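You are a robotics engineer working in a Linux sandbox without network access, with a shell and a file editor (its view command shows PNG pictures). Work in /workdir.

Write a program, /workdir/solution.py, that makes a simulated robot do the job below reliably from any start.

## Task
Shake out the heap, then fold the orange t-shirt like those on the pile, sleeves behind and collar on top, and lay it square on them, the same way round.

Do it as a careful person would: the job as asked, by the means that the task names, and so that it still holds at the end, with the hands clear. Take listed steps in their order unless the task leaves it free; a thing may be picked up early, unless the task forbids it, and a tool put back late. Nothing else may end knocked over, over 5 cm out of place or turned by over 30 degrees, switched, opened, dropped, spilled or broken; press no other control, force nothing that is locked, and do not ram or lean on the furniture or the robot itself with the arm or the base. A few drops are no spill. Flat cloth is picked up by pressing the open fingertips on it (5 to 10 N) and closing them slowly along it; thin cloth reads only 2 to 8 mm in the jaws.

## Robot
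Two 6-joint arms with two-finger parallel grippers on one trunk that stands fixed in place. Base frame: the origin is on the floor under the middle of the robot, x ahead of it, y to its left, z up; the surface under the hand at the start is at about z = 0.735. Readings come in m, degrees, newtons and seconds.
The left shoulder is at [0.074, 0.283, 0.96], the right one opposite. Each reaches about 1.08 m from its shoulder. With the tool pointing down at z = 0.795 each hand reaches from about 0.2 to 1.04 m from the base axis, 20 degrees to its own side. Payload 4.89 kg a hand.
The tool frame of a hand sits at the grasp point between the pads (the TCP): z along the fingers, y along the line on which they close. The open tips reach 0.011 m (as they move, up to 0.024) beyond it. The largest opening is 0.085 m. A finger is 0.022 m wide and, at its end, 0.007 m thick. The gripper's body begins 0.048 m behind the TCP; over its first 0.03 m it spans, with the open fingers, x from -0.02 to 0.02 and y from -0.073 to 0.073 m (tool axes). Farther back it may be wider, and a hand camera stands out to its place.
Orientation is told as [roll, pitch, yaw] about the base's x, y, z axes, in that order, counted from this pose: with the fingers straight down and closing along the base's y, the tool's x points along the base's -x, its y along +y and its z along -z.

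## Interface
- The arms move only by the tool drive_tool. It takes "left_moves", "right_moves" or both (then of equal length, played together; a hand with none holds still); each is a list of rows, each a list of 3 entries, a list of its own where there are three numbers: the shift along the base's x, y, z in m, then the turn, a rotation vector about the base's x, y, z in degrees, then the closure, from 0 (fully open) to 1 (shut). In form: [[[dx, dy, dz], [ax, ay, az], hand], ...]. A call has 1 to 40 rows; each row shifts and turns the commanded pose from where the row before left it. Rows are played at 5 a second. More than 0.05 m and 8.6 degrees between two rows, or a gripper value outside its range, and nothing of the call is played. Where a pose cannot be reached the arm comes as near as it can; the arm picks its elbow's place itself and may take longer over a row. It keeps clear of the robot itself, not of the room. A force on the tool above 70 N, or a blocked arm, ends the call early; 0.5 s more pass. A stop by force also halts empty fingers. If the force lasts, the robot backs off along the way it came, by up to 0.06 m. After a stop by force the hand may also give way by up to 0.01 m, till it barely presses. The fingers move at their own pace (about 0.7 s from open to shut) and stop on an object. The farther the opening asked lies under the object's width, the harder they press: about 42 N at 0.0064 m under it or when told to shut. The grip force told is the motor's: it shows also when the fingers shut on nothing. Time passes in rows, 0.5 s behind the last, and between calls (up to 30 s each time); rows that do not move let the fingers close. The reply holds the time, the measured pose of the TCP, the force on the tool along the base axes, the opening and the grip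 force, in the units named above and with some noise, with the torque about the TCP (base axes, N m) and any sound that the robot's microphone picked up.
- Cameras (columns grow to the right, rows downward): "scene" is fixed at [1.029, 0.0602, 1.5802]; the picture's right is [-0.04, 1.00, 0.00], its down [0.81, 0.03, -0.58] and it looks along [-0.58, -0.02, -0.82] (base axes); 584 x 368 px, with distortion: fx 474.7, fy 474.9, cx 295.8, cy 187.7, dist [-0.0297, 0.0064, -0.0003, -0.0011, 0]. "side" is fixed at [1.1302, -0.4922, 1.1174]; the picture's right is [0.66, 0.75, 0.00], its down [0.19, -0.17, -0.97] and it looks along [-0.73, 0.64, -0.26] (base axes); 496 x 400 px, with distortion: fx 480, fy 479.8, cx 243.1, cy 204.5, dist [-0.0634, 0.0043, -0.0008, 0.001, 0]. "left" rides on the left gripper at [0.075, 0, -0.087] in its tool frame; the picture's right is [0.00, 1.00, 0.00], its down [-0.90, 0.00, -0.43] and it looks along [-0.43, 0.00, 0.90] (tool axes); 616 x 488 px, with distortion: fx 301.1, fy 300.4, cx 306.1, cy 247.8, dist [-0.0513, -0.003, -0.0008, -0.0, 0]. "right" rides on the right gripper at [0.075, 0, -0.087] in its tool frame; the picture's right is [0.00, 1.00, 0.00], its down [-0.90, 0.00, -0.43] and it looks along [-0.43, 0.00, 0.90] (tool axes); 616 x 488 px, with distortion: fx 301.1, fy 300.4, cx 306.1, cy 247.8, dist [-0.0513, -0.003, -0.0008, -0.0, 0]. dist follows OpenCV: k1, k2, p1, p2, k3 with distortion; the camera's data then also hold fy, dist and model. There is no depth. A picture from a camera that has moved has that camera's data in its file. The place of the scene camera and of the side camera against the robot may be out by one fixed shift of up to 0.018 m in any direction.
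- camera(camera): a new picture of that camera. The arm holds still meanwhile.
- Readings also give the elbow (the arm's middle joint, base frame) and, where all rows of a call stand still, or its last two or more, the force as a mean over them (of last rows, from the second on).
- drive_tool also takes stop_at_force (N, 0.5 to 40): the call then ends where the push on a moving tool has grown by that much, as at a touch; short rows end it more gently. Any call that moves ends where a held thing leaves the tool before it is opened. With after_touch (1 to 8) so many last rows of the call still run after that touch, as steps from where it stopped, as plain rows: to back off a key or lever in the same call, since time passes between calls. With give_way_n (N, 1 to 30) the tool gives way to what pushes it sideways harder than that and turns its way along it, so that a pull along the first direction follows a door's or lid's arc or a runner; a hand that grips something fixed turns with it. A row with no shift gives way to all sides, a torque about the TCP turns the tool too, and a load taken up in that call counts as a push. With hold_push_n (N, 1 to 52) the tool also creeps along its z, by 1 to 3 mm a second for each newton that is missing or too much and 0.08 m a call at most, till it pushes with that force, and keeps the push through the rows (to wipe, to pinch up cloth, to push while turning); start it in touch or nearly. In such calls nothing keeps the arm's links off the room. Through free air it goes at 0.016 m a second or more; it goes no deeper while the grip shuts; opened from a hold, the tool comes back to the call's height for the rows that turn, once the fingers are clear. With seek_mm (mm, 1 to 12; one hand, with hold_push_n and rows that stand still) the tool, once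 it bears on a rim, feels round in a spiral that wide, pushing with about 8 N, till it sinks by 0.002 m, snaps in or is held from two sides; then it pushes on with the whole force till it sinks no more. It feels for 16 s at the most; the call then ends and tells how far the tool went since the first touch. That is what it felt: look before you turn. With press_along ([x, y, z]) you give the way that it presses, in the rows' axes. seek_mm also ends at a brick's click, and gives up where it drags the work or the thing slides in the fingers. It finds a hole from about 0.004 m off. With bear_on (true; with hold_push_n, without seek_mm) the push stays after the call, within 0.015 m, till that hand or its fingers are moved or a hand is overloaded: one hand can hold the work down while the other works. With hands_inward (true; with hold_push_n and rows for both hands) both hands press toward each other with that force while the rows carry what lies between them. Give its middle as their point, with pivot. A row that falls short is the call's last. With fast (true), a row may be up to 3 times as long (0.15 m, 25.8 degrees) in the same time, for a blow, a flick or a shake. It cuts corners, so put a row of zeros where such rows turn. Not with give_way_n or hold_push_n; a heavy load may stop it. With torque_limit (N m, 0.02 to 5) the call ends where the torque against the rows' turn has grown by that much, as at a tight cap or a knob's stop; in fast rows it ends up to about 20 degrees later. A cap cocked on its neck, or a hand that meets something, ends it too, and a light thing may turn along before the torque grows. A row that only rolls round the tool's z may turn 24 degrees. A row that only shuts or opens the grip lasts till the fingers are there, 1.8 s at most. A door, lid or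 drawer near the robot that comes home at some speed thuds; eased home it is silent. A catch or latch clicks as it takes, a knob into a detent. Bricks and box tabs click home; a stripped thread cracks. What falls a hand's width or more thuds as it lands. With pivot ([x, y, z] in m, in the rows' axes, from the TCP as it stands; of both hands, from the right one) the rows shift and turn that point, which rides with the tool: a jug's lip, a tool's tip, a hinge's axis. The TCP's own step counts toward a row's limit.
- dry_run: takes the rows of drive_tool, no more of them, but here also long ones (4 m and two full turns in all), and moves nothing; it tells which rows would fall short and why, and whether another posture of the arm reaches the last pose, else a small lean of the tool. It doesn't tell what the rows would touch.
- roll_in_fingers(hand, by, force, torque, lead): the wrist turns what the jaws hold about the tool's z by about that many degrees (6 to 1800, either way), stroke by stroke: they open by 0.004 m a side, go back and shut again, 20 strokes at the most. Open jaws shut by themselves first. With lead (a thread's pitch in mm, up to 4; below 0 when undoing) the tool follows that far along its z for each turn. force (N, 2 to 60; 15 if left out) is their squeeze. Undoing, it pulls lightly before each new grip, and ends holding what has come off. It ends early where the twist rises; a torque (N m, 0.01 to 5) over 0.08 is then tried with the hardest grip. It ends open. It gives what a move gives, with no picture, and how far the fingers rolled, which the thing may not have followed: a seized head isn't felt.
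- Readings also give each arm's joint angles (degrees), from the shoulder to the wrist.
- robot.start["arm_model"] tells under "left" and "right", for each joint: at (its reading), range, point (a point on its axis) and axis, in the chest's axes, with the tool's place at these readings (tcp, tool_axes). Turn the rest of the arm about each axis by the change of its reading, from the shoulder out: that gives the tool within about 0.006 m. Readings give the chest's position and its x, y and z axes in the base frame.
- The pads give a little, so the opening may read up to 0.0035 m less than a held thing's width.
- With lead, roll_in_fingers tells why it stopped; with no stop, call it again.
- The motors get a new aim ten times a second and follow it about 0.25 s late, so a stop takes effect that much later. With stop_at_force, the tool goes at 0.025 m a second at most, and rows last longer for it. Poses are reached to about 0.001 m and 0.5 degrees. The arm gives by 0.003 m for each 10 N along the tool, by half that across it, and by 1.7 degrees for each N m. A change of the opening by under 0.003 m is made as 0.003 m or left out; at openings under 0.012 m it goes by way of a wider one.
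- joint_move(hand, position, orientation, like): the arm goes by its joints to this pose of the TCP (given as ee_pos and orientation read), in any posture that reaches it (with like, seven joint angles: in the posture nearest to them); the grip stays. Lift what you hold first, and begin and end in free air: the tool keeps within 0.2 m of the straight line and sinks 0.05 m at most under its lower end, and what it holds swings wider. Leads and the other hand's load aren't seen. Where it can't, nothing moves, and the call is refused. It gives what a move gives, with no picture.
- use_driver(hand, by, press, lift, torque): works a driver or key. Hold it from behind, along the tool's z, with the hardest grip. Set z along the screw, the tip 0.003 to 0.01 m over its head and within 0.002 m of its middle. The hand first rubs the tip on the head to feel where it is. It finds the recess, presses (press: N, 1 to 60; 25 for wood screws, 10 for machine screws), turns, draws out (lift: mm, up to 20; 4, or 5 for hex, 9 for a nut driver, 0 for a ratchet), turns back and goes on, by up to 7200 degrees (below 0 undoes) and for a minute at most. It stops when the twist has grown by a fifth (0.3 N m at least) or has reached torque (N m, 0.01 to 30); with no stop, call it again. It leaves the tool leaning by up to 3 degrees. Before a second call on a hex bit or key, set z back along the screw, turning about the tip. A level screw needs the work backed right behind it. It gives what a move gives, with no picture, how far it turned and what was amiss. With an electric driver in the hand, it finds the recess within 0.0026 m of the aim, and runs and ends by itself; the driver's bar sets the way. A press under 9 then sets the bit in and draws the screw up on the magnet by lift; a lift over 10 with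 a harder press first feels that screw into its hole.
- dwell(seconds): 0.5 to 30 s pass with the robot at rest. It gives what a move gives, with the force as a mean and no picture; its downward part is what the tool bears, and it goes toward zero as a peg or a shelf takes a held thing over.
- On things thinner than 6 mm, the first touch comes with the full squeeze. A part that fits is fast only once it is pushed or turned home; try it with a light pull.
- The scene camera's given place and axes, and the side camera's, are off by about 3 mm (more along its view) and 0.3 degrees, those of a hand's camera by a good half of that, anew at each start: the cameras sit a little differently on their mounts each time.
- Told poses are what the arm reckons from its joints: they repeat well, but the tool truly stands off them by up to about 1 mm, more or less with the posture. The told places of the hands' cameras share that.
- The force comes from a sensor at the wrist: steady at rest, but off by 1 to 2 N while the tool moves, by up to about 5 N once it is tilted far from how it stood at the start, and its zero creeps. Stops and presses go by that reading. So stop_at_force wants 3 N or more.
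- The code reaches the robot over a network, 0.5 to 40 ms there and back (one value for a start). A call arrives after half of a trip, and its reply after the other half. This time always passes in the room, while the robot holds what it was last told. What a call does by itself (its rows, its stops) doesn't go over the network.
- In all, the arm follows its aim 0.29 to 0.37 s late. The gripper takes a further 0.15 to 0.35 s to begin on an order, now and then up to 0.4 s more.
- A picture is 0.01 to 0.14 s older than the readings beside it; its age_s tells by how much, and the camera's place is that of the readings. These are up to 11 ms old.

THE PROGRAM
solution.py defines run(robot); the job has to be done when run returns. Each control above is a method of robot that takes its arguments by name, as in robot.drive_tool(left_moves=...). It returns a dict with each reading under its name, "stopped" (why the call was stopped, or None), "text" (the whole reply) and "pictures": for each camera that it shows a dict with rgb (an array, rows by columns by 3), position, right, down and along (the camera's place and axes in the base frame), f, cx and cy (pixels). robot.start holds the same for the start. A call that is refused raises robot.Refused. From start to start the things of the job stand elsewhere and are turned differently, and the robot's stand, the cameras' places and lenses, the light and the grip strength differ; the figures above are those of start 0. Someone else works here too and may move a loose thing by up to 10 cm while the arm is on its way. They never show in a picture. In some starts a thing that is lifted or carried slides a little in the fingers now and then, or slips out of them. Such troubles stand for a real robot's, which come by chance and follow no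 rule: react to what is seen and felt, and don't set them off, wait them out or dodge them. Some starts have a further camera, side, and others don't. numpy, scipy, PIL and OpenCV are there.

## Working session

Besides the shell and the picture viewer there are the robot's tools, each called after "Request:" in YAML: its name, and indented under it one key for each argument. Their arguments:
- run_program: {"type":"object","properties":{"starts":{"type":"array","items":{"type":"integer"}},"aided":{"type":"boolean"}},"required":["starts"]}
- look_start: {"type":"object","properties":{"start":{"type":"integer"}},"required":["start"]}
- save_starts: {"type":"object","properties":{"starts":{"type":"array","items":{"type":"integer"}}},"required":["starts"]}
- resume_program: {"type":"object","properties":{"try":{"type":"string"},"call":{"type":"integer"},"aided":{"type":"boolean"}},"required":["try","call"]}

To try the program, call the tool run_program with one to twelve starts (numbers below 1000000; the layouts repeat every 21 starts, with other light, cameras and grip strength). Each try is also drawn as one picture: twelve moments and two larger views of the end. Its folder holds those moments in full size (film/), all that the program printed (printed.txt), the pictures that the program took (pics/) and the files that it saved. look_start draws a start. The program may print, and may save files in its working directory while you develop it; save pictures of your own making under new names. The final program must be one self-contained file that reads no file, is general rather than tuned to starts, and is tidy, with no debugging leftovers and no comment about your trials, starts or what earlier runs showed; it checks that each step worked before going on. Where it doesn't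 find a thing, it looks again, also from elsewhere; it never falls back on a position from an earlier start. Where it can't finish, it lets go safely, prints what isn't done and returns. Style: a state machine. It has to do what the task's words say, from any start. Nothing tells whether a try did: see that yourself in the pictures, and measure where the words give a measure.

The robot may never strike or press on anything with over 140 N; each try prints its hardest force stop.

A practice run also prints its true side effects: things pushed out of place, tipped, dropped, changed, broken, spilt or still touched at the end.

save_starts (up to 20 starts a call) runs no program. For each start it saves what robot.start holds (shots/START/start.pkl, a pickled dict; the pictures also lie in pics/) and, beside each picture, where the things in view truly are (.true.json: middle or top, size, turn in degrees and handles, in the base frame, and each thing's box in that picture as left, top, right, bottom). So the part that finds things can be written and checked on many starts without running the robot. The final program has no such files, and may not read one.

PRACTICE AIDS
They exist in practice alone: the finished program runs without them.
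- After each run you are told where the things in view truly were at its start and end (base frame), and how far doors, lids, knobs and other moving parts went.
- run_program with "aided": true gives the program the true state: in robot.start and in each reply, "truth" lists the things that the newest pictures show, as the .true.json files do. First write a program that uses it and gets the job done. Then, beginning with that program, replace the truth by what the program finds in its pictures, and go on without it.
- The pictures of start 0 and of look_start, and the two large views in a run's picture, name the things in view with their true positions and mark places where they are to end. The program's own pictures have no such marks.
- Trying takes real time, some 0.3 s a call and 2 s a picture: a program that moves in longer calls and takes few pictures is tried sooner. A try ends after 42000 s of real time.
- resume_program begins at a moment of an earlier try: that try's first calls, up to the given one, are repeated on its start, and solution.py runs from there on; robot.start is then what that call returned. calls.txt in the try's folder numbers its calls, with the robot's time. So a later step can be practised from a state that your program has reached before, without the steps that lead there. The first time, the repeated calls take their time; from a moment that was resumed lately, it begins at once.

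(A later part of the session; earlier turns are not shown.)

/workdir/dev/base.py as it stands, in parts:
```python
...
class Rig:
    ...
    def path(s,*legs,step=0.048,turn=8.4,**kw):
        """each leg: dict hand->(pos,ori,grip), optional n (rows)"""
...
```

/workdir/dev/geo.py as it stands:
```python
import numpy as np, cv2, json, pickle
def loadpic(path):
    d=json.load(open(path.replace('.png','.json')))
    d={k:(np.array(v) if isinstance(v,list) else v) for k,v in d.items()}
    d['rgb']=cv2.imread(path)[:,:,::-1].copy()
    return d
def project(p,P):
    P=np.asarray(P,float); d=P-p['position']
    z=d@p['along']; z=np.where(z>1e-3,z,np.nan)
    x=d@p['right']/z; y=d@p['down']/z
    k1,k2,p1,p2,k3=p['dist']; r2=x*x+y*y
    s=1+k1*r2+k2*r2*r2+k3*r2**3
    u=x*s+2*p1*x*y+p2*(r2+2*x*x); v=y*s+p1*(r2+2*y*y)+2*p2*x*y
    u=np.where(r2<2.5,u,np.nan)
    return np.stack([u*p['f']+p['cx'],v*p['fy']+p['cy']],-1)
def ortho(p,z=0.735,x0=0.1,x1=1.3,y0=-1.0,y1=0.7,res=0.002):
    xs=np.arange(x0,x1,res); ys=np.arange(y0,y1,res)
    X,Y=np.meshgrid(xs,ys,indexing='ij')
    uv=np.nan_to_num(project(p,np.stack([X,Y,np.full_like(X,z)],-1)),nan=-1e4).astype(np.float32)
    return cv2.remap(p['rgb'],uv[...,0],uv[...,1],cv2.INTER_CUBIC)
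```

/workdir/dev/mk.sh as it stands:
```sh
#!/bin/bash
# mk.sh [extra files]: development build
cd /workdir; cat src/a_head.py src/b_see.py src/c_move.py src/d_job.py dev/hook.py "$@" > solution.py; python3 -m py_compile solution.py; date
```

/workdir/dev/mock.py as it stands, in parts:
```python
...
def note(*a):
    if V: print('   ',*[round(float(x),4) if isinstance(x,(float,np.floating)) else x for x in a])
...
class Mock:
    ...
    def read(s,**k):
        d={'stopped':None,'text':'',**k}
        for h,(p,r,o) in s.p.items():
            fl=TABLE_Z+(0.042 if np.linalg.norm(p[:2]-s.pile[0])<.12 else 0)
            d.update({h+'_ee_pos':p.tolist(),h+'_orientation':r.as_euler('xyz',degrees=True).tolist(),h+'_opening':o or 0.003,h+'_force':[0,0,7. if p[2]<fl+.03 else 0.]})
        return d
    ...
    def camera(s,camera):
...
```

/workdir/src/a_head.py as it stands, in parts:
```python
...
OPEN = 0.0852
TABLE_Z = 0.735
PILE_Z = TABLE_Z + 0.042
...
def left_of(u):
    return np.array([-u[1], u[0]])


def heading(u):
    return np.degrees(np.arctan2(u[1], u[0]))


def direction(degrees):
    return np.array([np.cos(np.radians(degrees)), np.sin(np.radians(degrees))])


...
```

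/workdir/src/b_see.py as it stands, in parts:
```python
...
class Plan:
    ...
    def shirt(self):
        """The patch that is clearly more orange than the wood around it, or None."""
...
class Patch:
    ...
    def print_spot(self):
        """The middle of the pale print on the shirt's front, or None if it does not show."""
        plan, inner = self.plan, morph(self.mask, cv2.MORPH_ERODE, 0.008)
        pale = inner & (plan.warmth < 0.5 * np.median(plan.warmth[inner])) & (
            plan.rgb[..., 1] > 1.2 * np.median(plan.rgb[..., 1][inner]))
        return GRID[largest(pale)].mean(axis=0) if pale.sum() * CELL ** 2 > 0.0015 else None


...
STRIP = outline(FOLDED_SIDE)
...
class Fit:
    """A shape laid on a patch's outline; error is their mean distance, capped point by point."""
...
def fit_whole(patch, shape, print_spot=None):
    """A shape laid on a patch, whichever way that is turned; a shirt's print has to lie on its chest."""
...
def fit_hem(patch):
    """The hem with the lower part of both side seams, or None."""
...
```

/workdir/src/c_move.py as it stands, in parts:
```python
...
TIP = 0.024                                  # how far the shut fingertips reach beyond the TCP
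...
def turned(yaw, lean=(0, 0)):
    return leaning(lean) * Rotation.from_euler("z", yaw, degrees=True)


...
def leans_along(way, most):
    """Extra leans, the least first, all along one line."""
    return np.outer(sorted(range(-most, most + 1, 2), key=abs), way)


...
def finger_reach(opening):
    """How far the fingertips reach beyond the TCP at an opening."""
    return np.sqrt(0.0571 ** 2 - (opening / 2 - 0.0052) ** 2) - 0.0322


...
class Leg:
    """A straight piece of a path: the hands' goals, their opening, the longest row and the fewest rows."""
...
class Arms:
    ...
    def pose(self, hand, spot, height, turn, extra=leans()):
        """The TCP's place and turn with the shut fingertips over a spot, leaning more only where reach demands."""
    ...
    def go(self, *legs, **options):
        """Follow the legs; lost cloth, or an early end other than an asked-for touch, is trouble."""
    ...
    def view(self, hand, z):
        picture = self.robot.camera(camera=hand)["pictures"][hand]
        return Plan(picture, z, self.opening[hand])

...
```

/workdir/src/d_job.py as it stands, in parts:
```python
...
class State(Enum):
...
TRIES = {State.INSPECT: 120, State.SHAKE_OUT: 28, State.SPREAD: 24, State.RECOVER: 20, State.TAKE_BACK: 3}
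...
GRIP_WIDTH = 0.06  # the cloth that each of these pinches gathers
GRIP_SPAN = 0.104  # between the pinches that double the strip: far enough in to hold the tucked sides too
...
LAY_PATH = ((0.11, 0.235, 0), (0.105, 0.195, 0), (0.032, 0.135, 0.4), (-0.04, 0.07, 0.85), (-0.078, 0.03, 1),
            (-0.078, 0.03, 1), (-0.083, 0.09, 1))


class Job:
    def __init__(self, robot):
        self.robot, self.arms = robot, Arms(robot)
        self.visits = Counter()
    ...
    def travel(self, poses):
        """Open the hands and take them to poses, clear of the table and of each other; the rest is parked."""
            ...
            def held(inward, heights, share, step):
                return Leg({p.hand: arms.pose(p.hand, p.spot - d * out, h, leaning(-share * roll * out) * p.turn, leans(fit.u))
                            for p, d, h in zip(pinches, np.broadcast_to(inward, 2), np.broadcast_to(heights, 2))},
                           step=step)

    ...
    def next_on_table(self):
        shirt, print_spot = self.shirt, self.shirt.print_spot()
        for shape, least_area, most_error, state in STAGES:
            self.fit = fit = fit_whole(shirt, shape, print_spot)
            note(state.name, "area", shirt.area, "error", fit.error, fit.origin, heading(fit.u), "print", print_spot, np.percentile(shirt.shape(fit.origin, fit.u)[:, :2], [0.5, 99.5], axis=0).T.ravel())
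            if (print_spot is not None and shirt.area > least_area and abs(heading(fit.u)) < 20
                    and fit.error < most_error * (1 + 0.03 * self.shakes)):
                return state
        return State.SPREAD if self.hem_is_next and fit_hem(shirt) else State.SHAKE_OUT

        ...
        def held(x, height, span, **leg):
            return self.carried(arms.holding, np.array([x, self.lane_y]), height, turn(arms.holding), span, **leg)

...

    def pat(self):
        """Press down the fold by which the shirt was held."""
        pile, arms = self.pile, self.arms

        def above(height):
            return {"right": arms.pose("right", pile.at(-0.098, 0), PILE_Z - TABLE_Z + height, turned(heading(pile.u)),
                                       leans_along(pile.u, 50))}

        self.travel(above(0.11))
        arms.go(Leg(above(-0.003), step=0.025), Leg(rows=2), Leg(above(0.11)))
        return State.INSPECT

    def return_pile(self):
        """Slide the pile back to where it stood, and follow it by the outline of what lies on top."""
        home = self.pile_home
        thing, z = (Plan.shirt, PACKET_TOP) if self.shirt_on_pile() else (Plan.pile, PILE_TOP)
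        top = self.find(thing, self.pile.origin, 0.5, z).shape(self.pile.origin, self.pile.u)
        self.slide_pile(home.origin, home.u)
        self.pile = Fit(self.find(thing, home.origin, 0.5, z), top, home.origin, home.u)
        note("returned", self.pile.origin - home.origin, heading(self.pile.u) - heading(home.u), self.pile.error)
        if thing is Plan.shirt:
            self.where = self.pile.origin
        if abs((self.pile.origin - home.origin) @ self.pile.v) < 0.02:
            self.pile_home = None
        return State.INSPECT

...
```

```bash
cd /workdir && python3 - <<'EOF'
def sub(path, old, new):
    s=open(path).read(); assert s.count(old)==1,(path,old,s.count(old)); open(path,'w').write(s.replace(old,new))
sub('src/d_job.py',"        return State.SPREAD if self.hem_is_next and fit_hem(shirt) else State.SHAKE_OUT","        may_spread = self.hem_is_next or (self.shakes and print_spot is None)\n        return State.SPREAD if may_spread and fit_hem(shirt) else State.SHAKE_OUT")
EOF
for r in 024_start2249 024_start3440 024_start2116 024_start2698 024_start2988 024_start3581 023_start18; do echo $r $(grep -B8 -m1 "== LOCATE_PILE" runs/$r/log.txt | grep "^ #" | tail -1 | cut -c1-16) $(grep -m1 "^pile" runs/$r/log.txt) $(grep ^edges runs/$r/log.txt); done; sed -n 70,76p runs/024_start2249/calls.txt
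cat > dev/x3.py <<'EOF'
SNAP=False
import os,re
def setup(job):
    global GRIP_SPAN,GRIP_WIDTH
    globals().update(VARIANT)
    log=open(f'/workdir/runs/{SOURCE}/log.txt').read()
    x,y,a=map(float,re.findall(r'^pile \[\s*(\S+)\s+(\S+?)\s*\] (\S+)',log,re.M)[0]); e=re.findall(r'^edges \S+ \S+ (\S+) lane (\S+) (\S+)',log,re.M)[0]
    job.arms.wall_y,job.hem_x,job.lane_y=map(float,e); job.shakes=1
    job.pile=f=Fit.__new__(Fit); f.origin=np.array([x,y]); f.u=direction(a); f.v=left_of(f.u)
    job.shirt=job.arms.view('left',0.739).shirt(); job.where=job.shirt.centre
    job.fit=fit_whole(job.shirt,STRIP,job.shirt.print_spot()); assert job.fit.error<0.007
    job.first=State.STACK; note('variant',VARIANT)
    job.take_back=job.recover=job.fetch_pile=lambda: State.END
EOF
cat > dev/rs.sh <<'EOF'
#!/bin/bash
# rs.sh SOURCE 'dict(...)' [extra]: build a resume experiment
cd /workdir; printf "\nSOURCE='$1'\nVARIANT=$2\n" > /tmp/v.py; dev/mk.sh dev/x3.py /tmp/v.py $3
EOF
chmod +x dev/rs.sh; dev/rs.sh 024_start2249 'dict(GRIP_SPAN=0.104,GRIP_WIDTH=0.07)'
```

```text
024_start2249 #73 t=92.0 r7 l pile [ 0.36 -0.413] 9.2373 0.0013 edges 0.192 0.478 -0.7068 lane 0.34 0.0 pile [ 0.363 -0.413] 9.344
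024_start3440 #69 t=86.6 r7 l pile [ 0.348 -0.362] -3.2076 0.0011 edges 0.19 0.526 -0.6634 lane 0.34 0.005 pile [ 0.349 -0.363] -3.1759
024_start2116 #70 t=90.8 r8 l pile [ 0.383 -0.368] 33.7489 0.0011 edges 0.188 0.53 -0.6598 lane 0.34 0.031 pile [ 0.384 -0.368] 33.6139
024_start2698 #74 t=93.3 r9 l pile [ 0.616 -0.44 ] 7.3338 0.0011 edges 0.388 0.428 -0.7597 lane 0.423 0.0 pile [ 0.616 -0.44 ] 7.3338
024_start2988 #70 t=90.0 r7 l pile [ 0.369 -0.346] 17.1361 0.0011 edges 0.188 0.478 -0.7129 lane 0.34 0.043 pile [ 0.371 -0.347] 17.0643
024_start3581 #70 t=92.8 r7 l pile [ 0.408 -0.495] 24.7251 0.001 edges 0.186 0.432 -0.7607 lane 0.34 0.0 pile [ 0.408 -0.495] 24.8503
023_start18 #72 t=88.5 r7 l pile [ 0.488 -0.446] 9.3927 0.0011 edges 0.238 0.478 -0.7106 lane 0.34 0.0 pile [ 0.488 -0.447] 9.593
70 86.6 s camera
71 88.5 s drive_tool
72 88.5 s dry_run
73 92.0 s drive_tool
74 92.0 s camera
75 92.2 s dry_run
76 95.3 s drive_tool
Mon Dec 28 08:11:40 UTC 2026
```

Request:
resume_program:
  try: "024_start2249"
  call: 74
  aided: true

```text
start 2249: the program ran to its end; ended at 132 s after 27 calls; force stops 0; side effects: none; picture: runs/027_start2249/film.png
truly, at the start (base frame, m): orange t-shirt middle [0.57, -0.034, 0.767], its own corners (two of the hem, then the upper outer ends) [[0.588, 0.044, 0.736], [0.575, -0.028, 0.736], [0.461, -0.053, 0.736], [0.66, -0.003, 0.736]], the middle of its top edge [0.524, -0.107, 0.74], 21% lying open; folded blue t-shirt middle [0.358, -0.414, 0.766], turned -82.0 degrees; folded grey t-shirt middle [0.362, -0.413, 0.745], turned -83.0 degrees
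truly, at the end (base frame, m): orange t-shirt middle [0.35, -0.422, 0.796], its own corners (two of the hem, then the upper outer ends) [[0.416, -0.396, 0.778], [0.428, -0.465, 0.784], [0.417, -0.428, 0.793], [0.408, -0.438, 0.802]], the middle of its top edge [0.467, -0.4, 0.778], 27% lying open; folded blue t-shirt middle [0.358, -0.414, 0.766], turned -82.0 degrees; folded grey t-shirt middle [0.362, -0.413, 0.745], turned -83.0 degrees
The shirt lies folded on the pile.
```

```bash
cd /workdir; grep -v "truth\|dry" runs/027_start2249/log.txt | cut -c1-170; dev/rs.sh 024_start2249 'dict(GRIP_SPAN=0.104,GRIP_WIDTH=0.06)'
```

```text
variant {'GRIP_SPAN': 0.104, 'GRIP_WIDTH': 0.07}
== STACK
option (np.float64(-32.0), (12, 12)) 0
 #3 t=96.8 r5 l[0.563 0.031 0.823][  0 -12 -92] Fz0.6 o70.4 g0 r[ 0.557 -0.105  0.821][  0 -12  88] Fz0.4 o70.4 g0 
 #6 t=98.4 r8 l[0.563 0.017 0.755][  0 -12 -92] Fz3.5 o70.4 g1 r[ 0.559 -0.091  0.755][  0 -12  88] Fz6.3 o71.2 g2 
 #7 t=99.3 r9 l[0.563 0.017 0.754][  0 -12 -92] Fz4.9 o70.8 g1 r[ 0.558 -0.091  0.755][  0 -12  88] Fz7.0 o71.2 g3 
 #8 t=101.0 r17 l[0.563 0.017 0.754][  0 -12 -92] Fz7.2 o71.2 g2 r[ 0.558 -0.091  0.755][  0 -12  88] Fz9.0 o70.8 g3 
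 #9 t=107.4 r96 l[0.563 0.017 0.763][  0 -12 -92] Fz9.1 o6.0 g8 r[ 0.558 -0.091  0.763][  0 -12  88] Fz6.7 o5.6 g9 
 #10 t=109.5 r27 l[0.563 0.022 1.049][  0 -10 -92] Fz-0.1 o5.6 g6 r[ 0.557 -0.096  1.049][  0 -10  88] Fz-1.4 o5.2 g8 
 #11 t=113.2 r45 l[ 0.46  -0.338  1.037][  0 -10 -81] Fz0.4 o5.6 g6 r[ 0.478 -0.454  1.036][  0 -10  99] Fz-0.6 o5.2 g7 
follow [(array([-0.   ,  0.001]), np.float64(-0.2), np.float64(0.0014)), (array([0.   , 0.001]), np.float64(0.1), np.float64(0.0014))]
 #14 t=116.6 r51 l[ 0.287 -0.365  0.828][-32  -9 -75] Fz0.9 o5.6 g6 r[ 0.305 -0.481  0.827][32 -8 94] Fz-0.8 o5.2 g7 
 #15 t=119.1 r30 l[ 0.282 -0.366  0.887][-32  -9 -75] Fz0.2 o34.8 g0 r[ 0.3   -0.482  0.887][33 -8 94] Fz-1.9 o35.2 g0 
== PAT
 #17 t=123.4 r4 l[0.521 0.38  1.08 ][0 0 0] Fz0.2 o85.2 g0 r[ 0.27  -0.428  0.911][ 0 16  9] Fz-1.3 o85.2 g0 
 #18 t=126.1 r20 r[ 0.27  -0.428  0.911][ 0 16  9] Fz-1.5 o85.2 g0 
== INSPECT
 #20 t=128.6 r3 l[0.521 0.38  1.08 ][0 0 0] Fz-0.1 o85.2 g0 r[ 0.453 -0.413  1.234][ 0 12  0] Fz-1.3 o85.2 g0 
== CHECK
 #23 t=130.3 r2 l[0.521 0.38  1.08 ][0 0 0] Fz-0.3 o85.2 g0 r[ 0.446 -0.414  1.135][ 0 12  0] Fz-0.1 o85.2 g0 
at [ 0.36  -0.413] 9.2373
packet [-0.112  0.115 -0.096  0.092] [0.227 0.188] fill 0.8705 misfit 0.0027 out 0.0096 [ 0.308 -0.412] None
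faults [0.107 0.638 0.664 0.493]
== FINISH
 #26 t=132.0 r2 l[0.521 0.38  1.08 ][0 0 0] Fz0.0 o85.2 g0 r[ 0.52  -0.381  1.08 ][0 1 0] Fz-0.2 o85.2 g0 
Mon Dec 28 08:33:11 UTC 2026
```

Request:
resume_program:
  try: "024_start2249"
  call: 74
  aided: true

```text
start 2249: the program ran to its end; ended at 129 s after 26 calls; force stops 0; side effects: none; picture: runs/028_start2249/film.png
truly, at the start (base frame, m): orange t-shirt middle [0.57, -0.034, 0.767], its own corners (two of the hem, then the upper outer ends) [[0.588, 0.044, 0.736], [0.575, -0.028, 0.736], [0.461, -0.053, 0.736], [0.66, -0.003, 0.736]], the middle of its top edge [0.524, -0.107, 0.74], 21% lying open; folded blue t-shirt middle [0.358, -0.414, 0.766], turned -82.0 degrees; folded grey t-shirt middle [0.362, -0.413, 0.745], turned -83.0 degrees
truly, at the end (base frame, m): orange t-shirt middle [0.355, -0.42, 0.796], its own corners (two of the hem, then the upper outer ends) [[0.422, -0.399, 0.778], [0.433, -0.466, 0.787], [0.422, -0.413, 0.789], [0.412, -0.43, 0.797]], the middle of its top edge [0.473, -0.402, 0.779], 27% lying open; folded blue t-shirt middle [0.358, -0.414, 0.766], turned -82.0 degrees; folded grey t-shirt middle [0.362, -0.413, 0.745], turned -83.0 degrees
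The shirt lies folded on the pile.
```

```bash
cd /workdir; dev/rs.sh 024_start2249 'dict(GRIP_SPAN=0.118,GRIP_WIDTH=0.06)'
```

```text
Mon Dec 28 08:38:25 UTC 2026
```

Request:
resume_program:
  try: "024_start2249"
  call: 74
  aided: true

```text
start 2249: the program ran to its end; ended at 130 s after 26 calls; force stops 0; side effects: none; picture: runs/029_start2249/film.png
truly, at the start (base frame, m): orange t-shirt middle [0.57, -0.034, 0.767], its own corners (two of the hem, then the upper outer ends) [[0.588, 0.044, 0.736], [0.575, -0.028, 0.736], [0.461, -0.053, 0.736], [0.66, -0.003, 0.736]], the middle of its top edge [0.524, -0.107, 0.74], 21% lying open; folded blue t-shirt middle [0.358, -0.414, 0.766], turned -82.0 degrees; folded grey t-shirt middle [0.362, -0.413, 0.745], turned -83.0 degrees
truly, at the end (base frame, m): orange t-shirt middle [0.36, -0.418, 0.794], its own corners (two of the hem, then the upper outer ends) [[0.432, -0.377, 0.778], [0.45, -0.467, 0.782], [0.428, -0.408, 0.793], [0.414, -0.43, 0.798]], the middle of its top edge [0.481, -0.395, 0.775], 29% lying open; folded blue t-shirt middle [0.358, -0.414, 0.766], turned -82.0 degrees; folded grey t-shirt middle [0.362, -0.413, 0.745], turned -83.0 degrees
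The shirt lies folded on the pile.
```

```bash
cd /workdir; cat > dev/xr.py <<'EOF'
import re,glob,sys,numpy as np
for r in sys.argv[1:]:
  for f in sorted(glob.glob(f'/workdir/runs/{r}*/log.txt')):
    log=open(f).read(); name=f.split('/')[3].replace('start','')
    if 'follow' not in log: print(name,'no lay',re.findall(r'^!! (.*)',log,re.M)[:2]); continue
    pre=log[:log.index('follow')]; L=[l for l in pre.split('\n') if l.startswith(' #')]
    o='/'.join(re.findall(r' o([\d.]+)',L[-1])); F='/'.join(re.findall(r'Fz(\S+)',L[-3]))
    post=log[log.index('follow'):]
    pk=re.findall(r'^packet \[(.*?)\] \[(.*?)\] fill (\S+) misfit \S+ out (\S+)',post,re.M); fa=re.findall(r'^faults (.*)',post,re.M)
    top=re.findall(r"top_z': ([\d.]+)",post[post.index('== CHECK'):]) if '== CHECK' in post else []
    print(name.ljust(9),o,'F',F.ljust(8),*(["%4d"%round(1000*float(x)) for x in (pk[0][0]+' '+pk[0][1]).split()] if pk else []),'|',*(pk[0][2:] if pk else ''),fa[:1],top[:1],re.findall(r'variant (.*)',log),len(re.findall(r'^!! (.*)',log,re.M)) or '')
EOF
python3 dev/xr.py 024_start2249 027 028 029; S=300 python3 dev/fin.py 024_start2249 027_start2249 028_start2249 029_start2249
```

```text
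024_2249  4.4/3.6 F 7.6/4.3  -109  109 -109   89  218  198 | 0.8415 0.0155 [] ['0.827'] ['B'] 
027_2249  5.6/5.2 F 9.1/6.7  -112  115  -96   92  227  188 | 0.8705 0.0096 ['[0.107 0.638 0.664 0.493]'] ['0.83'] ["{'GRIP_SPAN': 0.104, 'GRIP_WIDTH': 0.07}"] 
028_2249  5.2/5.6 F 8.0/7.2  -111  121  -93   90  232  184 | 0.8772 0.0075 ['[0.276 0.503 0.63  0.422]'] ['0.829'] ["{'GRIP_SPAN': 0.104, 'GRIP_WIDTH': 0.06}"] 
029_2249  4.4/4.0 F 7.2/8.1  -106  125 -100   93  232  193 | 0.8713 0.01 ['[0.433 0.67  0.66  0.353]'] ['0.826'] ["{'GRIP_SPAN': 0.118, 'GRIP_WIDTH': 0.06}"] 
```

View /workdir/dev/o.png

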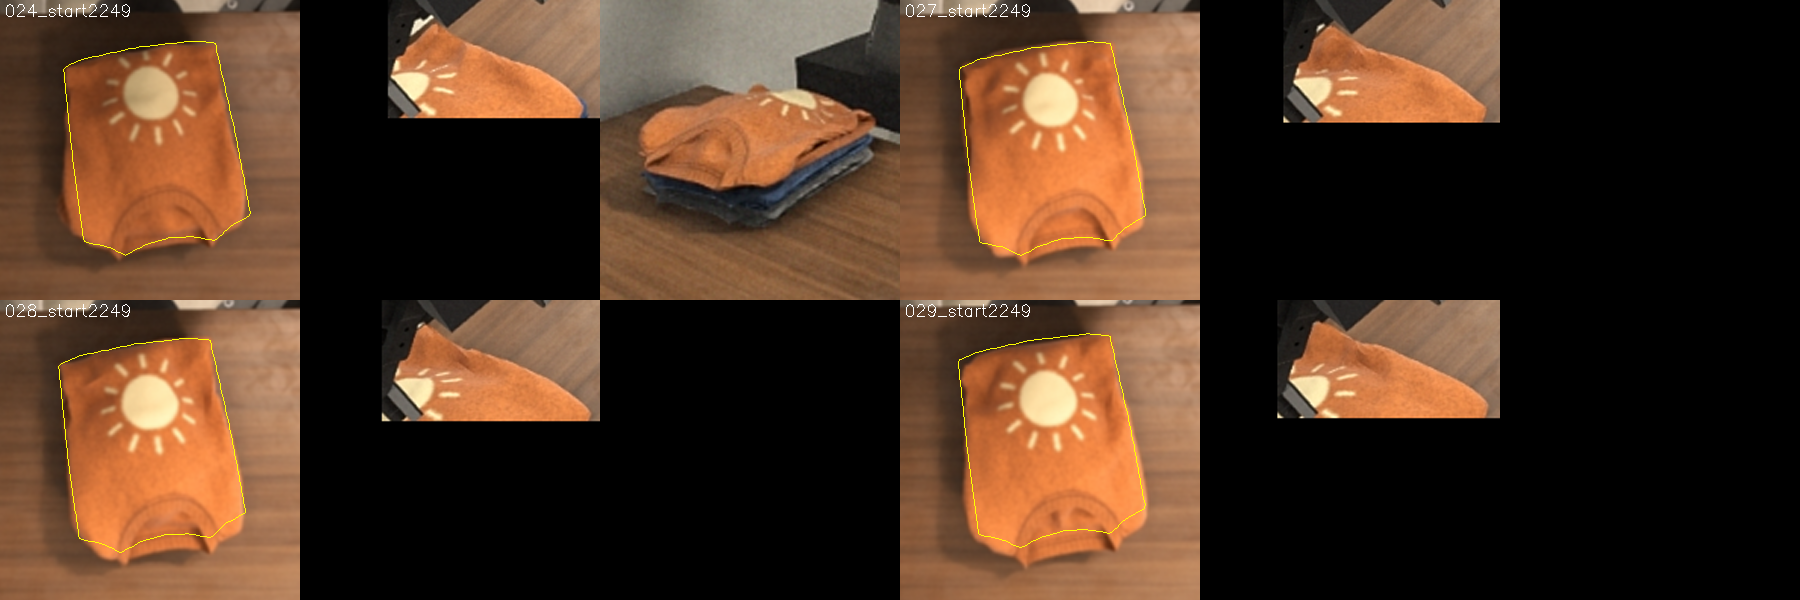

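```bash
cd /workdir && cat > dev/x4.py <<'EOF'
_setup=setup
def setup(job):
    _setup(job); arms=job.arms
    def shot(label,profile=True):
        pile=job.pile
        spot=pile.at(0.0,0.2); T=turned(heading(pile.u)-90,-45*pile.v)
        try:
            job.travel({'left':arms.pose('left',spot,0.16,T)}); arms.go(Leg({'left':arms.pose('left',spot,0.10,T)}))
            job.robot.r.camera(camera='left')
        except Trouble as e: note('no profile',e); job.travel({})
        L=job.robot.r.camera(camera='side')
        for t in L.get('truth') or []:
            if 'orange' in t['name']: note('TOP',label,t['top_z'],t['neck'])
    def at(along,across,height,yaw=0,opening=OPEN,step=0.03):
        pile=job.pile
        return Leg({"right": arms.pose("right", pile.at(along,across), PILE_Z-TABLE_Z+height-(TIP-finger_reach(opening)), turned(heading(pile.u)+yaw), leans_along(pile.u,50))},opening,step)
    def pat():
        shot('laid')
        job.travel(at(-0.098,0,0.12).poses); arms.go(at(-0.098,0,0.010),Leg(rows=2)); arms.go(at(-0.098,0,0.12)); shot('pat')
        job.travel(at(-0.098,0,0.12).poses)
        for al,ac in ((-0.1,0.03),(-0.1,-0.03),(-0.08,0.0)):
            arms.go(at(al,ac,0.07),at(al,ac,0.007),Leg(rows=5)); arms.go(at(al,ac,0.07))
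        shot('hard')
        job.travel(at(-0.07,0,0.12).poses)
        arms.go(at(-0.07,0,0.022),at(0.06,0,0.022,step=0.02)); arms.go(at(0.06,0,0.1)); shot('wipe')
        return State.INSPECT
    job.pat=pat
EOF
dev/rs.sh 024_start2249 'dict(GRIP_SPAN=0.1,GRIP_WIDTH=0.06)' dev/x4.py
```

```text
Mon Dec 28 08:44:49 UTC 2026
```

Request:
resume_program:
  try: "024_start2249"
  call: 74
  aided: true

```text
start 2249: the program ran to its end; ended at 140 s after 34 calls; force stops 0; side effects: none; picture: runs/030_start2249/film.png
truly, at the start (base frame, m): orange t-shirt middle [0.57, -0.034, 0.767], its own corners (two of the hem, then the upper outer ends) [[0.588, 0.044, 0.736], [0.575, -0.028, 0.736], [0.461, -0.053, 0.736], [0.66, -0.003, 0.736]], the middle of its top edge [0.524, -0.107, 0.74], 21% lying open; folded blue t-shirt middle [0.358, -0.414, 0.766], turned -82.0 degrees; folded grey t-shirt middle [0.362, -0.413, 0.745], turned -83.0 degrees
truly, at the end (base frame, m): orange t-shirt middle [0.351, -0.423, 0.796], its own corners (two of the hem, then the upper outer ends) [[0.409, -0.399, 0.778], [0.436, -0.446, 0.783], [0.409, -0.385, 0.79], [0.409, -0.429, 0.799]], the middle of its top edge [0.473, -0.412, 0.778], 27% lying open; folded blue t-shirt middle [0.358, -0.414, 0.766], turned -82.0 degrees; folded grey t-shirt middle [0.362, -0.413, 0.745], turned -83.0 degrees
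PAT: a move fell short (stopped in row 3 (right hand): the held thing left the tool; the commanded pose is now the measured one)
Not done: the shirt does not lie neatly folded on the pile.
```

```bash
cd /workdir; python3 dev/xr.py 030; grep "TOP\|no prof\|!!\|^ #" runs/030_start2249/log.txt | cut -c1-140 | tail -32; cat > dev/prof.py <<'EOF'
# prof.py run: profile views from the left hand, and side crops
import sys,glob,json,cv2,numpy as np,re; sys.path.insert(0,'dev')
from geo import loadpic,project
rows=[]
for r in sys.argv[1:]:
  log=open(f'runs/{r}/log.txt').read(); m=re.findall(r'^at \[\s*(\S+)\s+(\S+?)\s*\] (\S+)',log,re.M)[-1]; o=np.array([*map(float,m[:2]),0.79])
  for f in sorted(glob.glob(f'runs/{r}/pics/*.png')):
    p=loadpic(f); left=f.endswith('left.png')
    if left and p['position'][2]>0.9 or not (left or f.endswith('side.png')): continue
    if not left and not (rows and len(rows[-1])==1): continue
    q=project(p,o).astype(int); h=int(0.16*p['f']/np.linalg.norm(p['position']-o)); big=cv2.copyMakeBorder(p['rgb'],600,600,600,600,0)
    im=cv2.resize(big[q[1]+600-h//2:q[1]+600+h//2,q[0]+600-h:q[0]+600+h],(600,300),interpolation=cv2.INTER_CUBIC)
    if left: rows.append([im[::-1,::-1]])
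    else: rows[-1].append(im)
cv2.imwrite('dev/o.png',np.vstack([np.hstack(r) for r in rows])[:,:,::-1])
EOF
python3 dev/prof.py 030_start2249
```

```text
030_2249  4.0/4.4 F 5.7/5.2  | [] [] ["{'GRIP_SPAN': 0.1, 'GRIP_WIDTH': 0.06}"] 1
 #3 t=95.8 r4 l[0.562 0.03  0.824][  0 -12 -92] Fz0.8 o60.4 g0 r[ 0.557 -0.104  0.824][  0 -12  88] Fz0.2 o60.4 g0 
 #6 t=97.5 r9 l[0.563 0.016 0.758][  0 -12 -92] Fz6.3 o60.4 g2 r[ 0.558 -0.09   0.757][  0 -12  88] Fz7.5 o60.8 g1 
 #7 t=100.5 r45 l[0.562 0.016 0.763][  0 -12 -92] Fz5.7 o4.0 g35 r[ 0.558 -0.089  0.763][  0 -12  88] Fz5.2 o4.4 g34 
 #8 t=102.6 r30 l[0.562 0.02  1.048][  0 -10 -92] Fz-0.2 o4.0 g35 r[ 0.558 -0.094  1.048][  0 -10  88] Fz-0.8 o4.4 g35 
 #9 t=106.3 r49 l[ 0.46  -0.338  1.035][  0 -10 -81] Fz0.4 o4.0 g34 r[ 0.477 -0.452  1.035][  0 -10  99] Fz-0.8 o4.4 g34 
 #12 t=109.8 r49 l[ 0.286 -0.366  0.827][-32  -8 -76] Fz1.9 o4.0 g35 r[ 0.303 -0.48   0.827][32 -8 94] Fz-1.3 o4.4 g35 
 #13 t=112.0 r30 l[ 0.282 -0.367  0.887][-32  -8 -76] Fz0.0 o34.8 g0 r[ 0.299 -0.48   0.886][32 -8 94] Fz-1.4 o35.2 g0 
 #15 t=115.3 r3 l[ 0.326 -0.198  0.913][  0 -45 -81] Fz1.5 o85.2 g0 r[ 0.52  -0.38   1.078][0 0 0] Fz-0.4 o85.2 g0 
 #16 t=116.4 r1 l[ 0.326 -0.198  0.852][  0 -45 -81] Fz1.5 o85.2 g0 
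TOP laid 0.832 [0.474, -0.412, 0.779]
 #18 t=120.3 r4 l[0.521 0.38  1.08 ][0 0 0] Fz-0.2 o85.2 g0 r[ 0.27  -0.427  0.906][ 0 16  9] Fz-0.3 o85.2 g0 
 #19 t=122.2 r14 r[ 0.269 -0.428  0.797][ 0 16  9] Fz-0.1 o85.2 g0 
 #20 t=123.7 r16 r[ 0.269 -0.428  0.906][ 0 16  9] Fz-1.3 o85.2 g0 
 #22 t=127.5 r4 l[ 0.326 -0.198  0.913][  0 -45 -81] Fz1.5 o85.2 g0 r[ 0.52  -0.38   1.078][0 0 0] Fz-0.9 o85.2 g0 
 #23 t=128.6 r1 l[ 0.327 -0.198  0.853][  0 -45 -80] Fz1.6 o85.2 g0 
TOP pat 0.832 [0.474, -0.412, 0.779]
 #25 t=132.4 r4 l[0.52  0.38  1.081][0 0 0] Fz0.1 o85.2 g0 r[ 0.269 -0.428  0.906][ 0 16  9] Fz-0.3 o85.2 g0 
 #26 t=135.1 r29 r[ 0.263 -0.4    0.797][-2 18  8] Fz14.9 o86.4 g2 
 #27 t=136.3 r15 r[ 0.263 -0.398  0.856][ 0 18  9] Fz-1.5 o85.2 g0 
 #28 t=139.2 r27 r[ 0.272 -0.456  0.796][ 1 16 10] Fz12.1 o86.4 g3 
 #29 t=140.4 r17 r[ 0.272 -0.458  0.856][ 0 16  9] Fz-1.0 o85.2 g0 stopped in row 3 (right hand): the held thing left the tool; the commande
!! a move fell short (stopped in row 3 (right hand): the held thing left the tool; the commanded pose is now the measured one)Traceback (most recent call last):
  File "/workdir/dev/prof.py", line 6, in <module>
    log=open(f'runs/{r}/log.txt').read(); m=re.findall(r'^at \[\s*(\S+)\s+(\S+?)\s*\] (\S+)',log,re.M)[-1]; o=np.array([*map(float,m[:2]),0.79])
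                                            ~~~~~~~~~~~~~~~~~~~~~~~~~~~~~~~~~~~~~~~~~~~~~~~~~~~~~~~~~~^^^^
IndexError: list index out of range
```

View /workdir/dev/o.png

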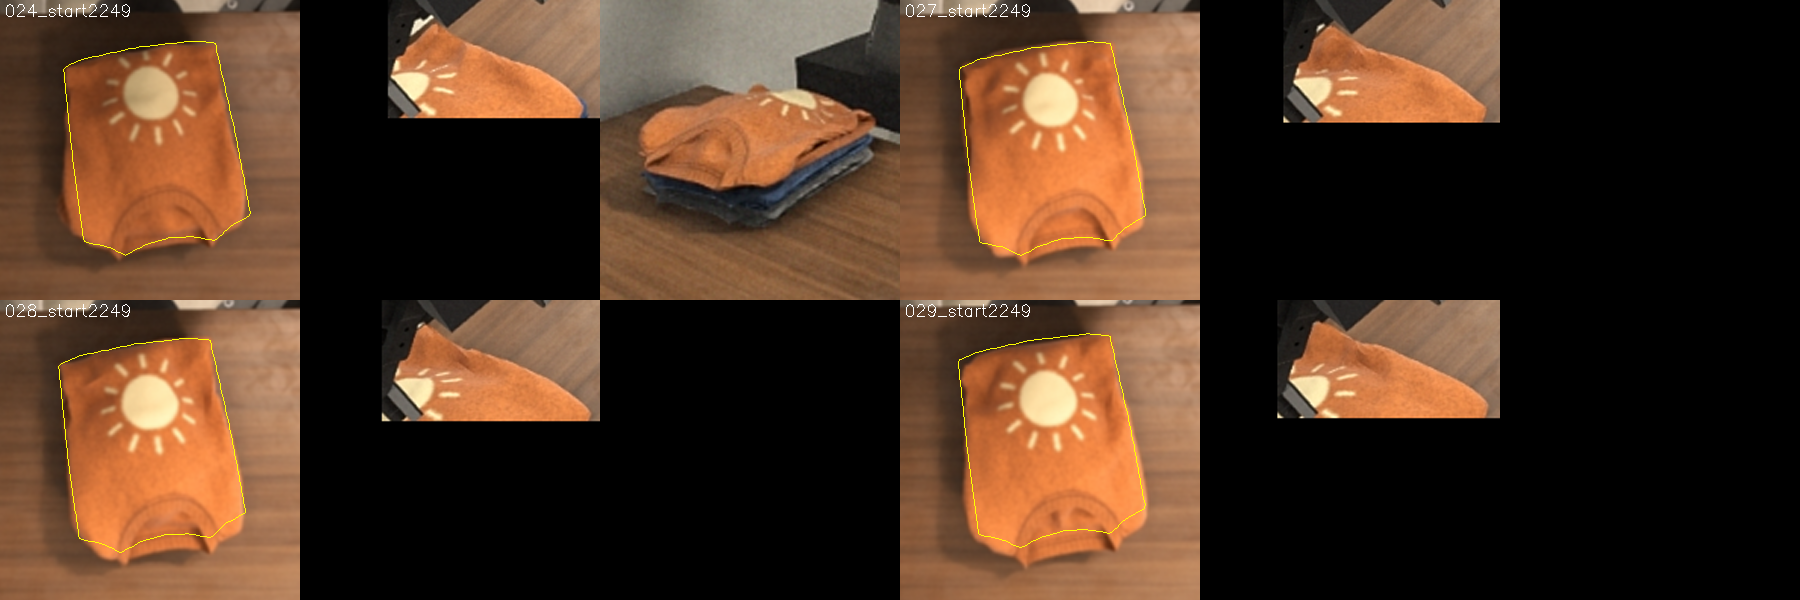

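```bash
cd /workdir && sed -i 's/m=re.findall(r.^at .*\[-1\]; o=/m=(re.findall(r"^at \\[\\s*(\\S+)\\s+(\\S+?)\\s*\\] (\\S+)",log,re.M) or [(0.36,-0.413)])[-1]; o=/' dev/prof.py && python3 dev/prof.py 030_start2249; grep truth runs/030_start2249/log.txt | tail -2 | cut -c1-60
```

```text
   truth {'top_z': 1.037, 'own_corners': [[0.439, -0.396, 0.
   truth {'top_z': 1.037, 'own_corners': [[0.437, -0.396, 0.Traceback (most recent call last):
  File "/workdir/dev/prof.py", line 15, in <module>
    cv2.imwrite('dev/o.png',np.vstack([np.hstack(r) for r in rows])[:,:,::-1])
                            ~~~~~~~~~^^^^^^^^^^^^^^^^^^^^^^^^^^^^^^
    return _nx.concatenate(arrs, 0, dtype=dtype, casting=casting)
           ~~~~~~~~~~~~~~~^^^^^^^^^^^^^^^^^^^^^^^^^^^^^^^^^^^^^^^
ValueError: all the input array dimensions except for the concatenation axis must match exactly, but along dimension 1, the array at index 0 has size 600 and the array at index 1 has size 1200
```

View /workdir/dev/o.png

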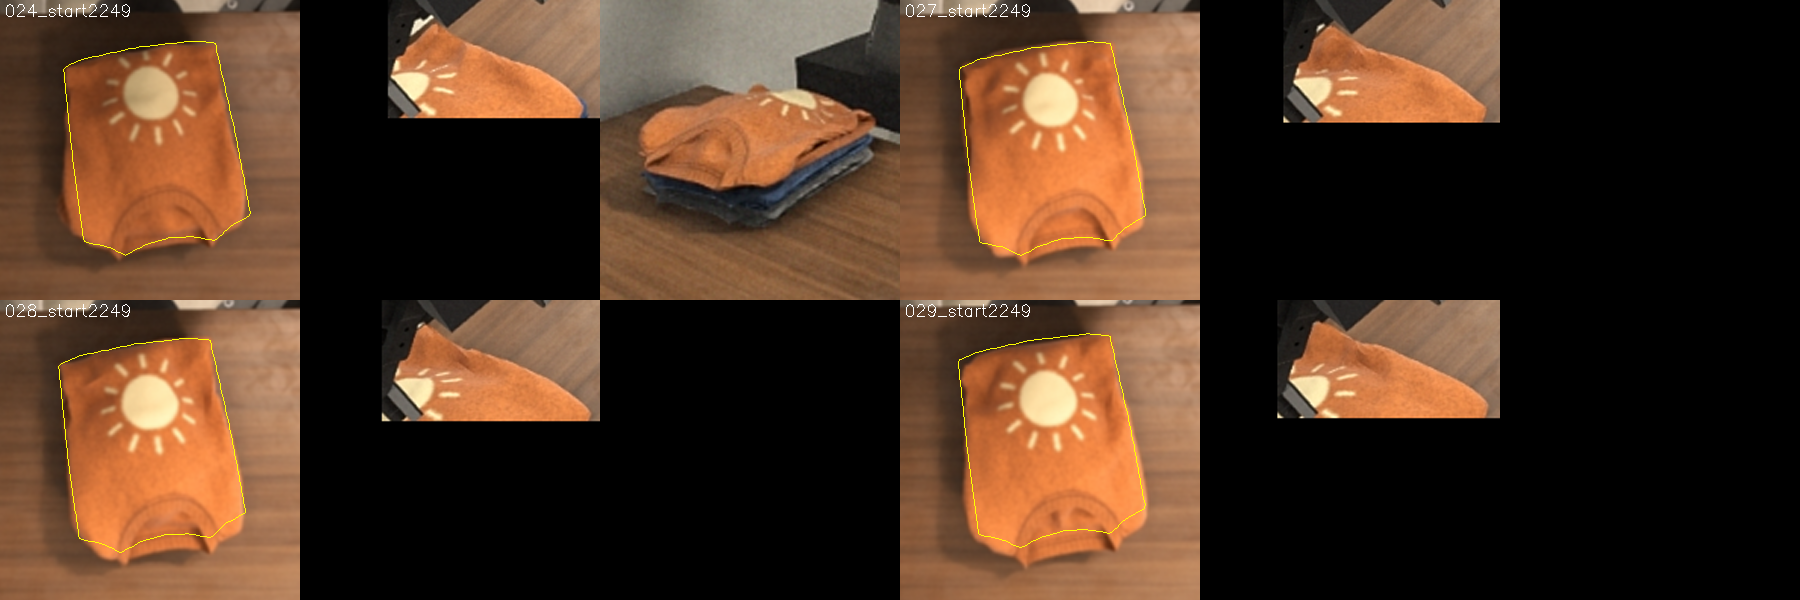

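```bash
cd /workdir && sed -i 's/for r in rows\]/for r in rows if len(r)==2]/' dev/prof.py && rm dev/o.png && python3 dev/prof.py 030_start2249 && ls -la dev/o.png
```

```text
-rw-r--r-- 1 agent agent 753447 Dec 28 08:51 dev/o.png
```

View /workdir/dev/o.png

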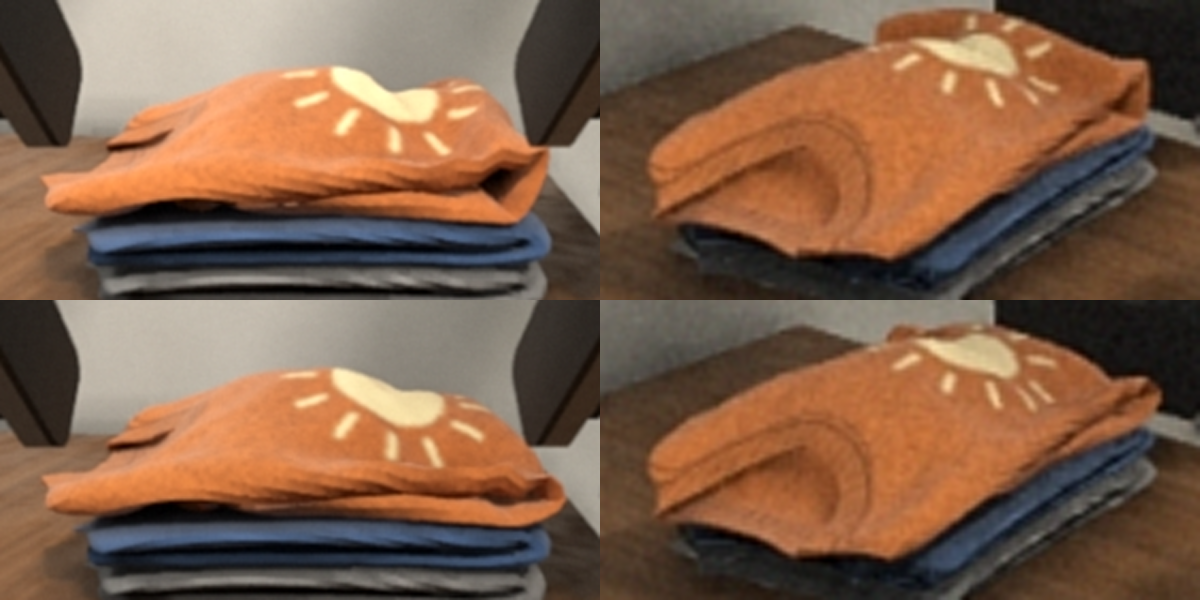

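```bash
cd /workdir && python3 - <<'EOF'
s=open('dev/x4.py').read(); a=s.index('    def pat():')
s=s[:a]+'''    def pats(spots,opening,height,yaw=0):
        job.travel(at(*spots[0],0.12,yaw).poses); legs=[]
        for al,ac in spots: legs+=[at(al,ac,0.06,yaw,opening,0.048),at(al,ac,height,yaw,opening),Leg(rows=1),at(al,ac,0.06,yaw,opening)]
        arms.go(*legs)
    def pat():
        shot('laid')
        pats([(-0.098,0),(-0.055,0),(-0.01,0),(0.035,0)],OPEN,0.013); shot('wide')
        pats([(-0.06,0),(-0.02,0),(0.02,0)],0.03,0.015); shot('narrow')
        job.travel(at(-0.07,0,0.12).poses)
        arms.go(at(-0.06,0,0.07,0,0.05),at(-0.06,0,0.024,0,0.05),at(0.04,0,0.024,0,0.05,step=0.02),at(0.04,0,0.1,0,0.05)); shot('wipe')
        return State.INSPECT
    job.pat=pat
'''
open('dev/x4.py','w').write(s)
EOF
dev/rs.sh 024_start2249 'dict(GRIP_SPAN=0.104,GRIP_WIDTH=0.066)' dev/x4.py
```

```text
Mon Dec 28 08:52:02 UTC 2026
```

Request:
resume_program:
  try: "024_start2249"
  call: 74
  aided: true

```text
start 2249: the program ran to its end; ended at 167 s after 49 calls; force stops 0; side effects: none; picture: runs/031_start2249/film.png
truly, at the start (base frame, m): orange t-shirt middle [0.57, -0.034, 0.767], its own corners (two of the hem, then the upper outer ends) [[0.588, 0.044, 0.736], [0.575, -0.028, 0.736], [0.461, -0.053, 0.736], [0.66, -0.003, 0.736]], the middle of its top edge [0.524, -0.107, 0.74], 21% lying open; folded blue t-shirt middle [0.358, -0.414, 0.766], turned -82.0 degrees; folded grey t-shirt middle [0.362, -0.413, 0.745], turned -83.0 degrees
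truly, at the end (base frame, m): orange t-shirt middle [0.407, -0.414, 0.794], its own corners (two of the hem, then the upper outer ends) [[0.44, -0.382, 0.778], [0.452, -0.466, 0.778], [0.468, -0.407, 0.778], [0.463, -0.417, 0.791]], the middle of its top edge [0.48, -0.393, 0.737], 24% lying open; folded blue t-shirt middle [0.358, -0.414, 0.766], turned -82.0 degrees; folded grey t-shirt middle [0.362, -0.413, 0.745], turned -83.0 degrees
The folded shirt is not neat enough: size and edges.
Not done: the shirt does not lie neatly folded on the pile.
```

```bash
cd /workdir; python3 dev/xr.py 031; grep "TOP\|no prof\|!!" runs/031_start2249/log.txt | cut -c1-140; rm dev/o.png; python3 dev/prof.py 031_start2249
```

```text
031_2249  4.4/5.6 F 4.9/4.3   -52  132  -96   95  185  191 | 0.8352 0.0175 ['[2.483 1.168 0.845 0.634]'] ['0.833'] ["{'GRIP_SPAN': 0.104, 'GRIP_WIDTH': 0.066}"] 
TOP laid 0.829 [0.468, -0.394, 0.778]
TOP wide 0.823 [0.472, -0.394, 0.779]
TOP narrow 0.821 [0.472, -0.394, 0.778]
TOP wipe 0.833 [0.48, -0.393, 0.737]
```

View /workdir/dev/o.png

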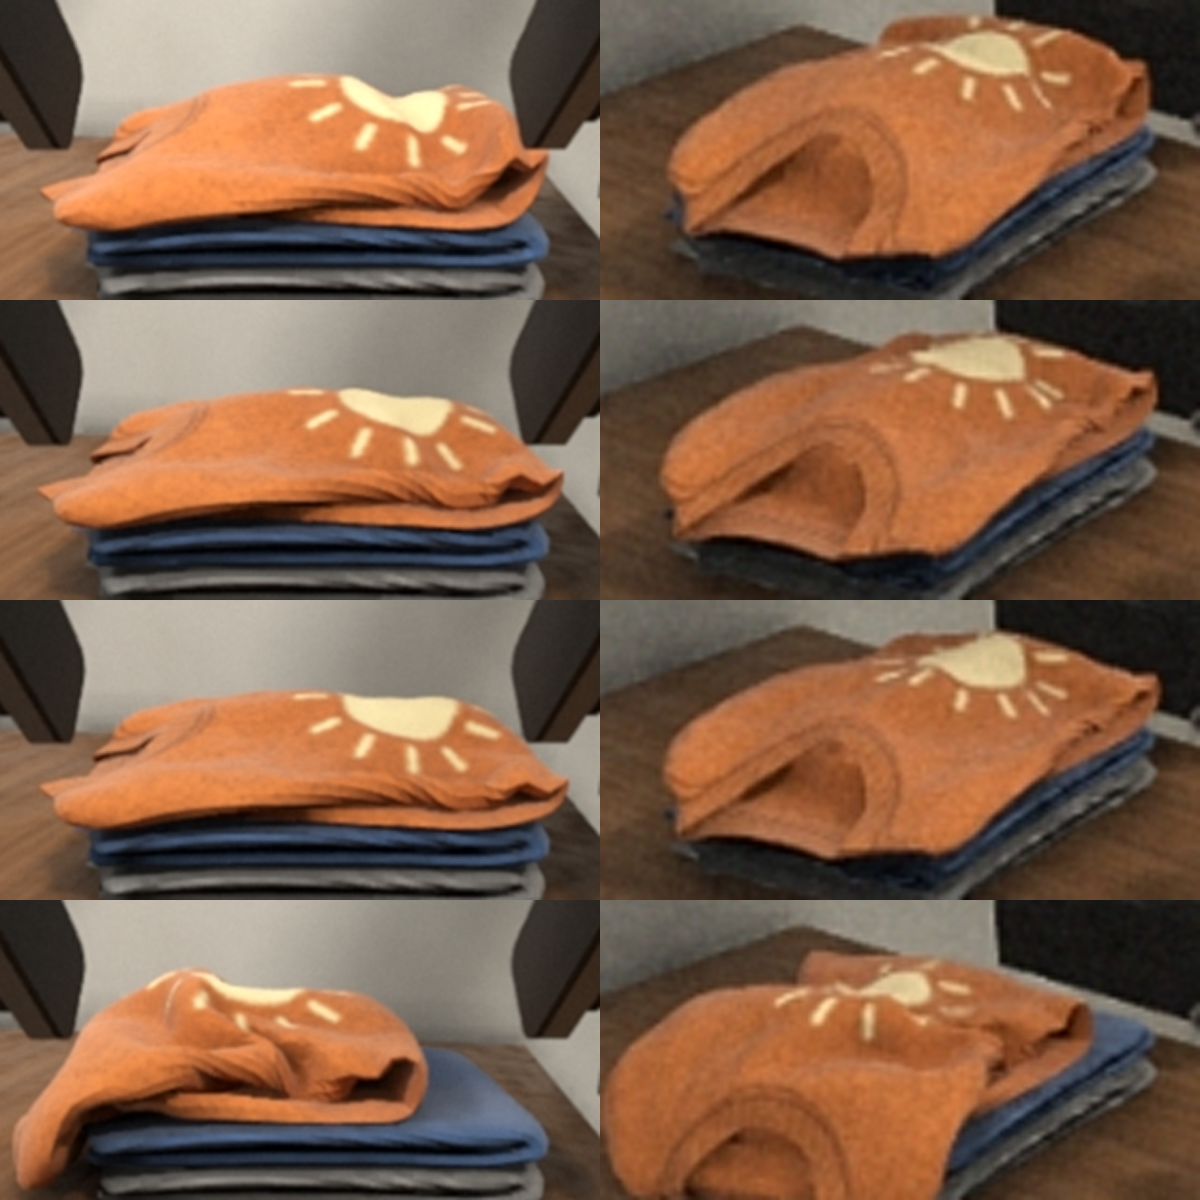

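```bash
cd /workdir && python3 - <<'EOF'
D='src/d_job.py'
s=open(D).read(); a=s.index('    def pat(self):'); b=s.index('    def return_pile(self):')
s=s[:a]+'''    def pat(self):
        """Pat the folded shirt flat, beginning at the fold by which it was held."""
        pile, arms = self.pile, self.arms

        def above(along, height, opening, step=0.048):
            height += PILE_Z - TABLE_Z + finger_reach(opening) - TIP
            pose = arms.pose("right", pile.at(along, 0), height, turned(heading(pile.u)), leans_along(pile.u, 50))
            return Leg({"right": pose}, opening, step)

        self.travel(above(PATS[0][0], 0.12, OPEN).poses)
        arms.go(*(leg for along, height, opening in PATS for leg in (
            above(along, 0.06, opening), above(along, height, opening, 0.025), Leg(), above(along, 0.06, opening))))
        return State.INSPECT

'''+s[b:]
s=s.replace('''(-0.083, 0.09, 1))
''','''(-0.083, 0.09, 1))

# The pats on the folded shirt: fingertips along the pile from its middle, above it, and apart.
PATS = ((-0.098, 0.011, OPEN), (-0.055, 0.014, OPEN), (-0.01, 0.014, OPEN), (0.035, 0.014, OPEN),
        (0.02, 0.016, 0.03), (-0.02, 0.016, 0.03), (-0.06, 0.016, 0.03))
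''')
open(D,'w').write(s)
EOF
python3 dev/mock.py 0 7 17; cat > dev/v2.py <<'EOF'
SNAP=False
TRIES[State.SHAKE_OUT]=4; TRIES[State.TAKE_BACK]=0; TRIES[State.RECOVER]=4
EOF
dev/mk.sh dev/v2.py
```

```text
The shirt lies folded on the pile.
0 103 42 shake_out spread fold_right fold_left stack
The shirt lies folded on the pile.
7 156 60 shake_out pull_nearer shake_out spread fold_right fold_left stack slide_pile stack slide_pile
The shirt lies folded on the pile.
17 104 42 shake_out spread fold_right fold_left stack
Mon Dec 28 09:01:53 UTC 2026
```

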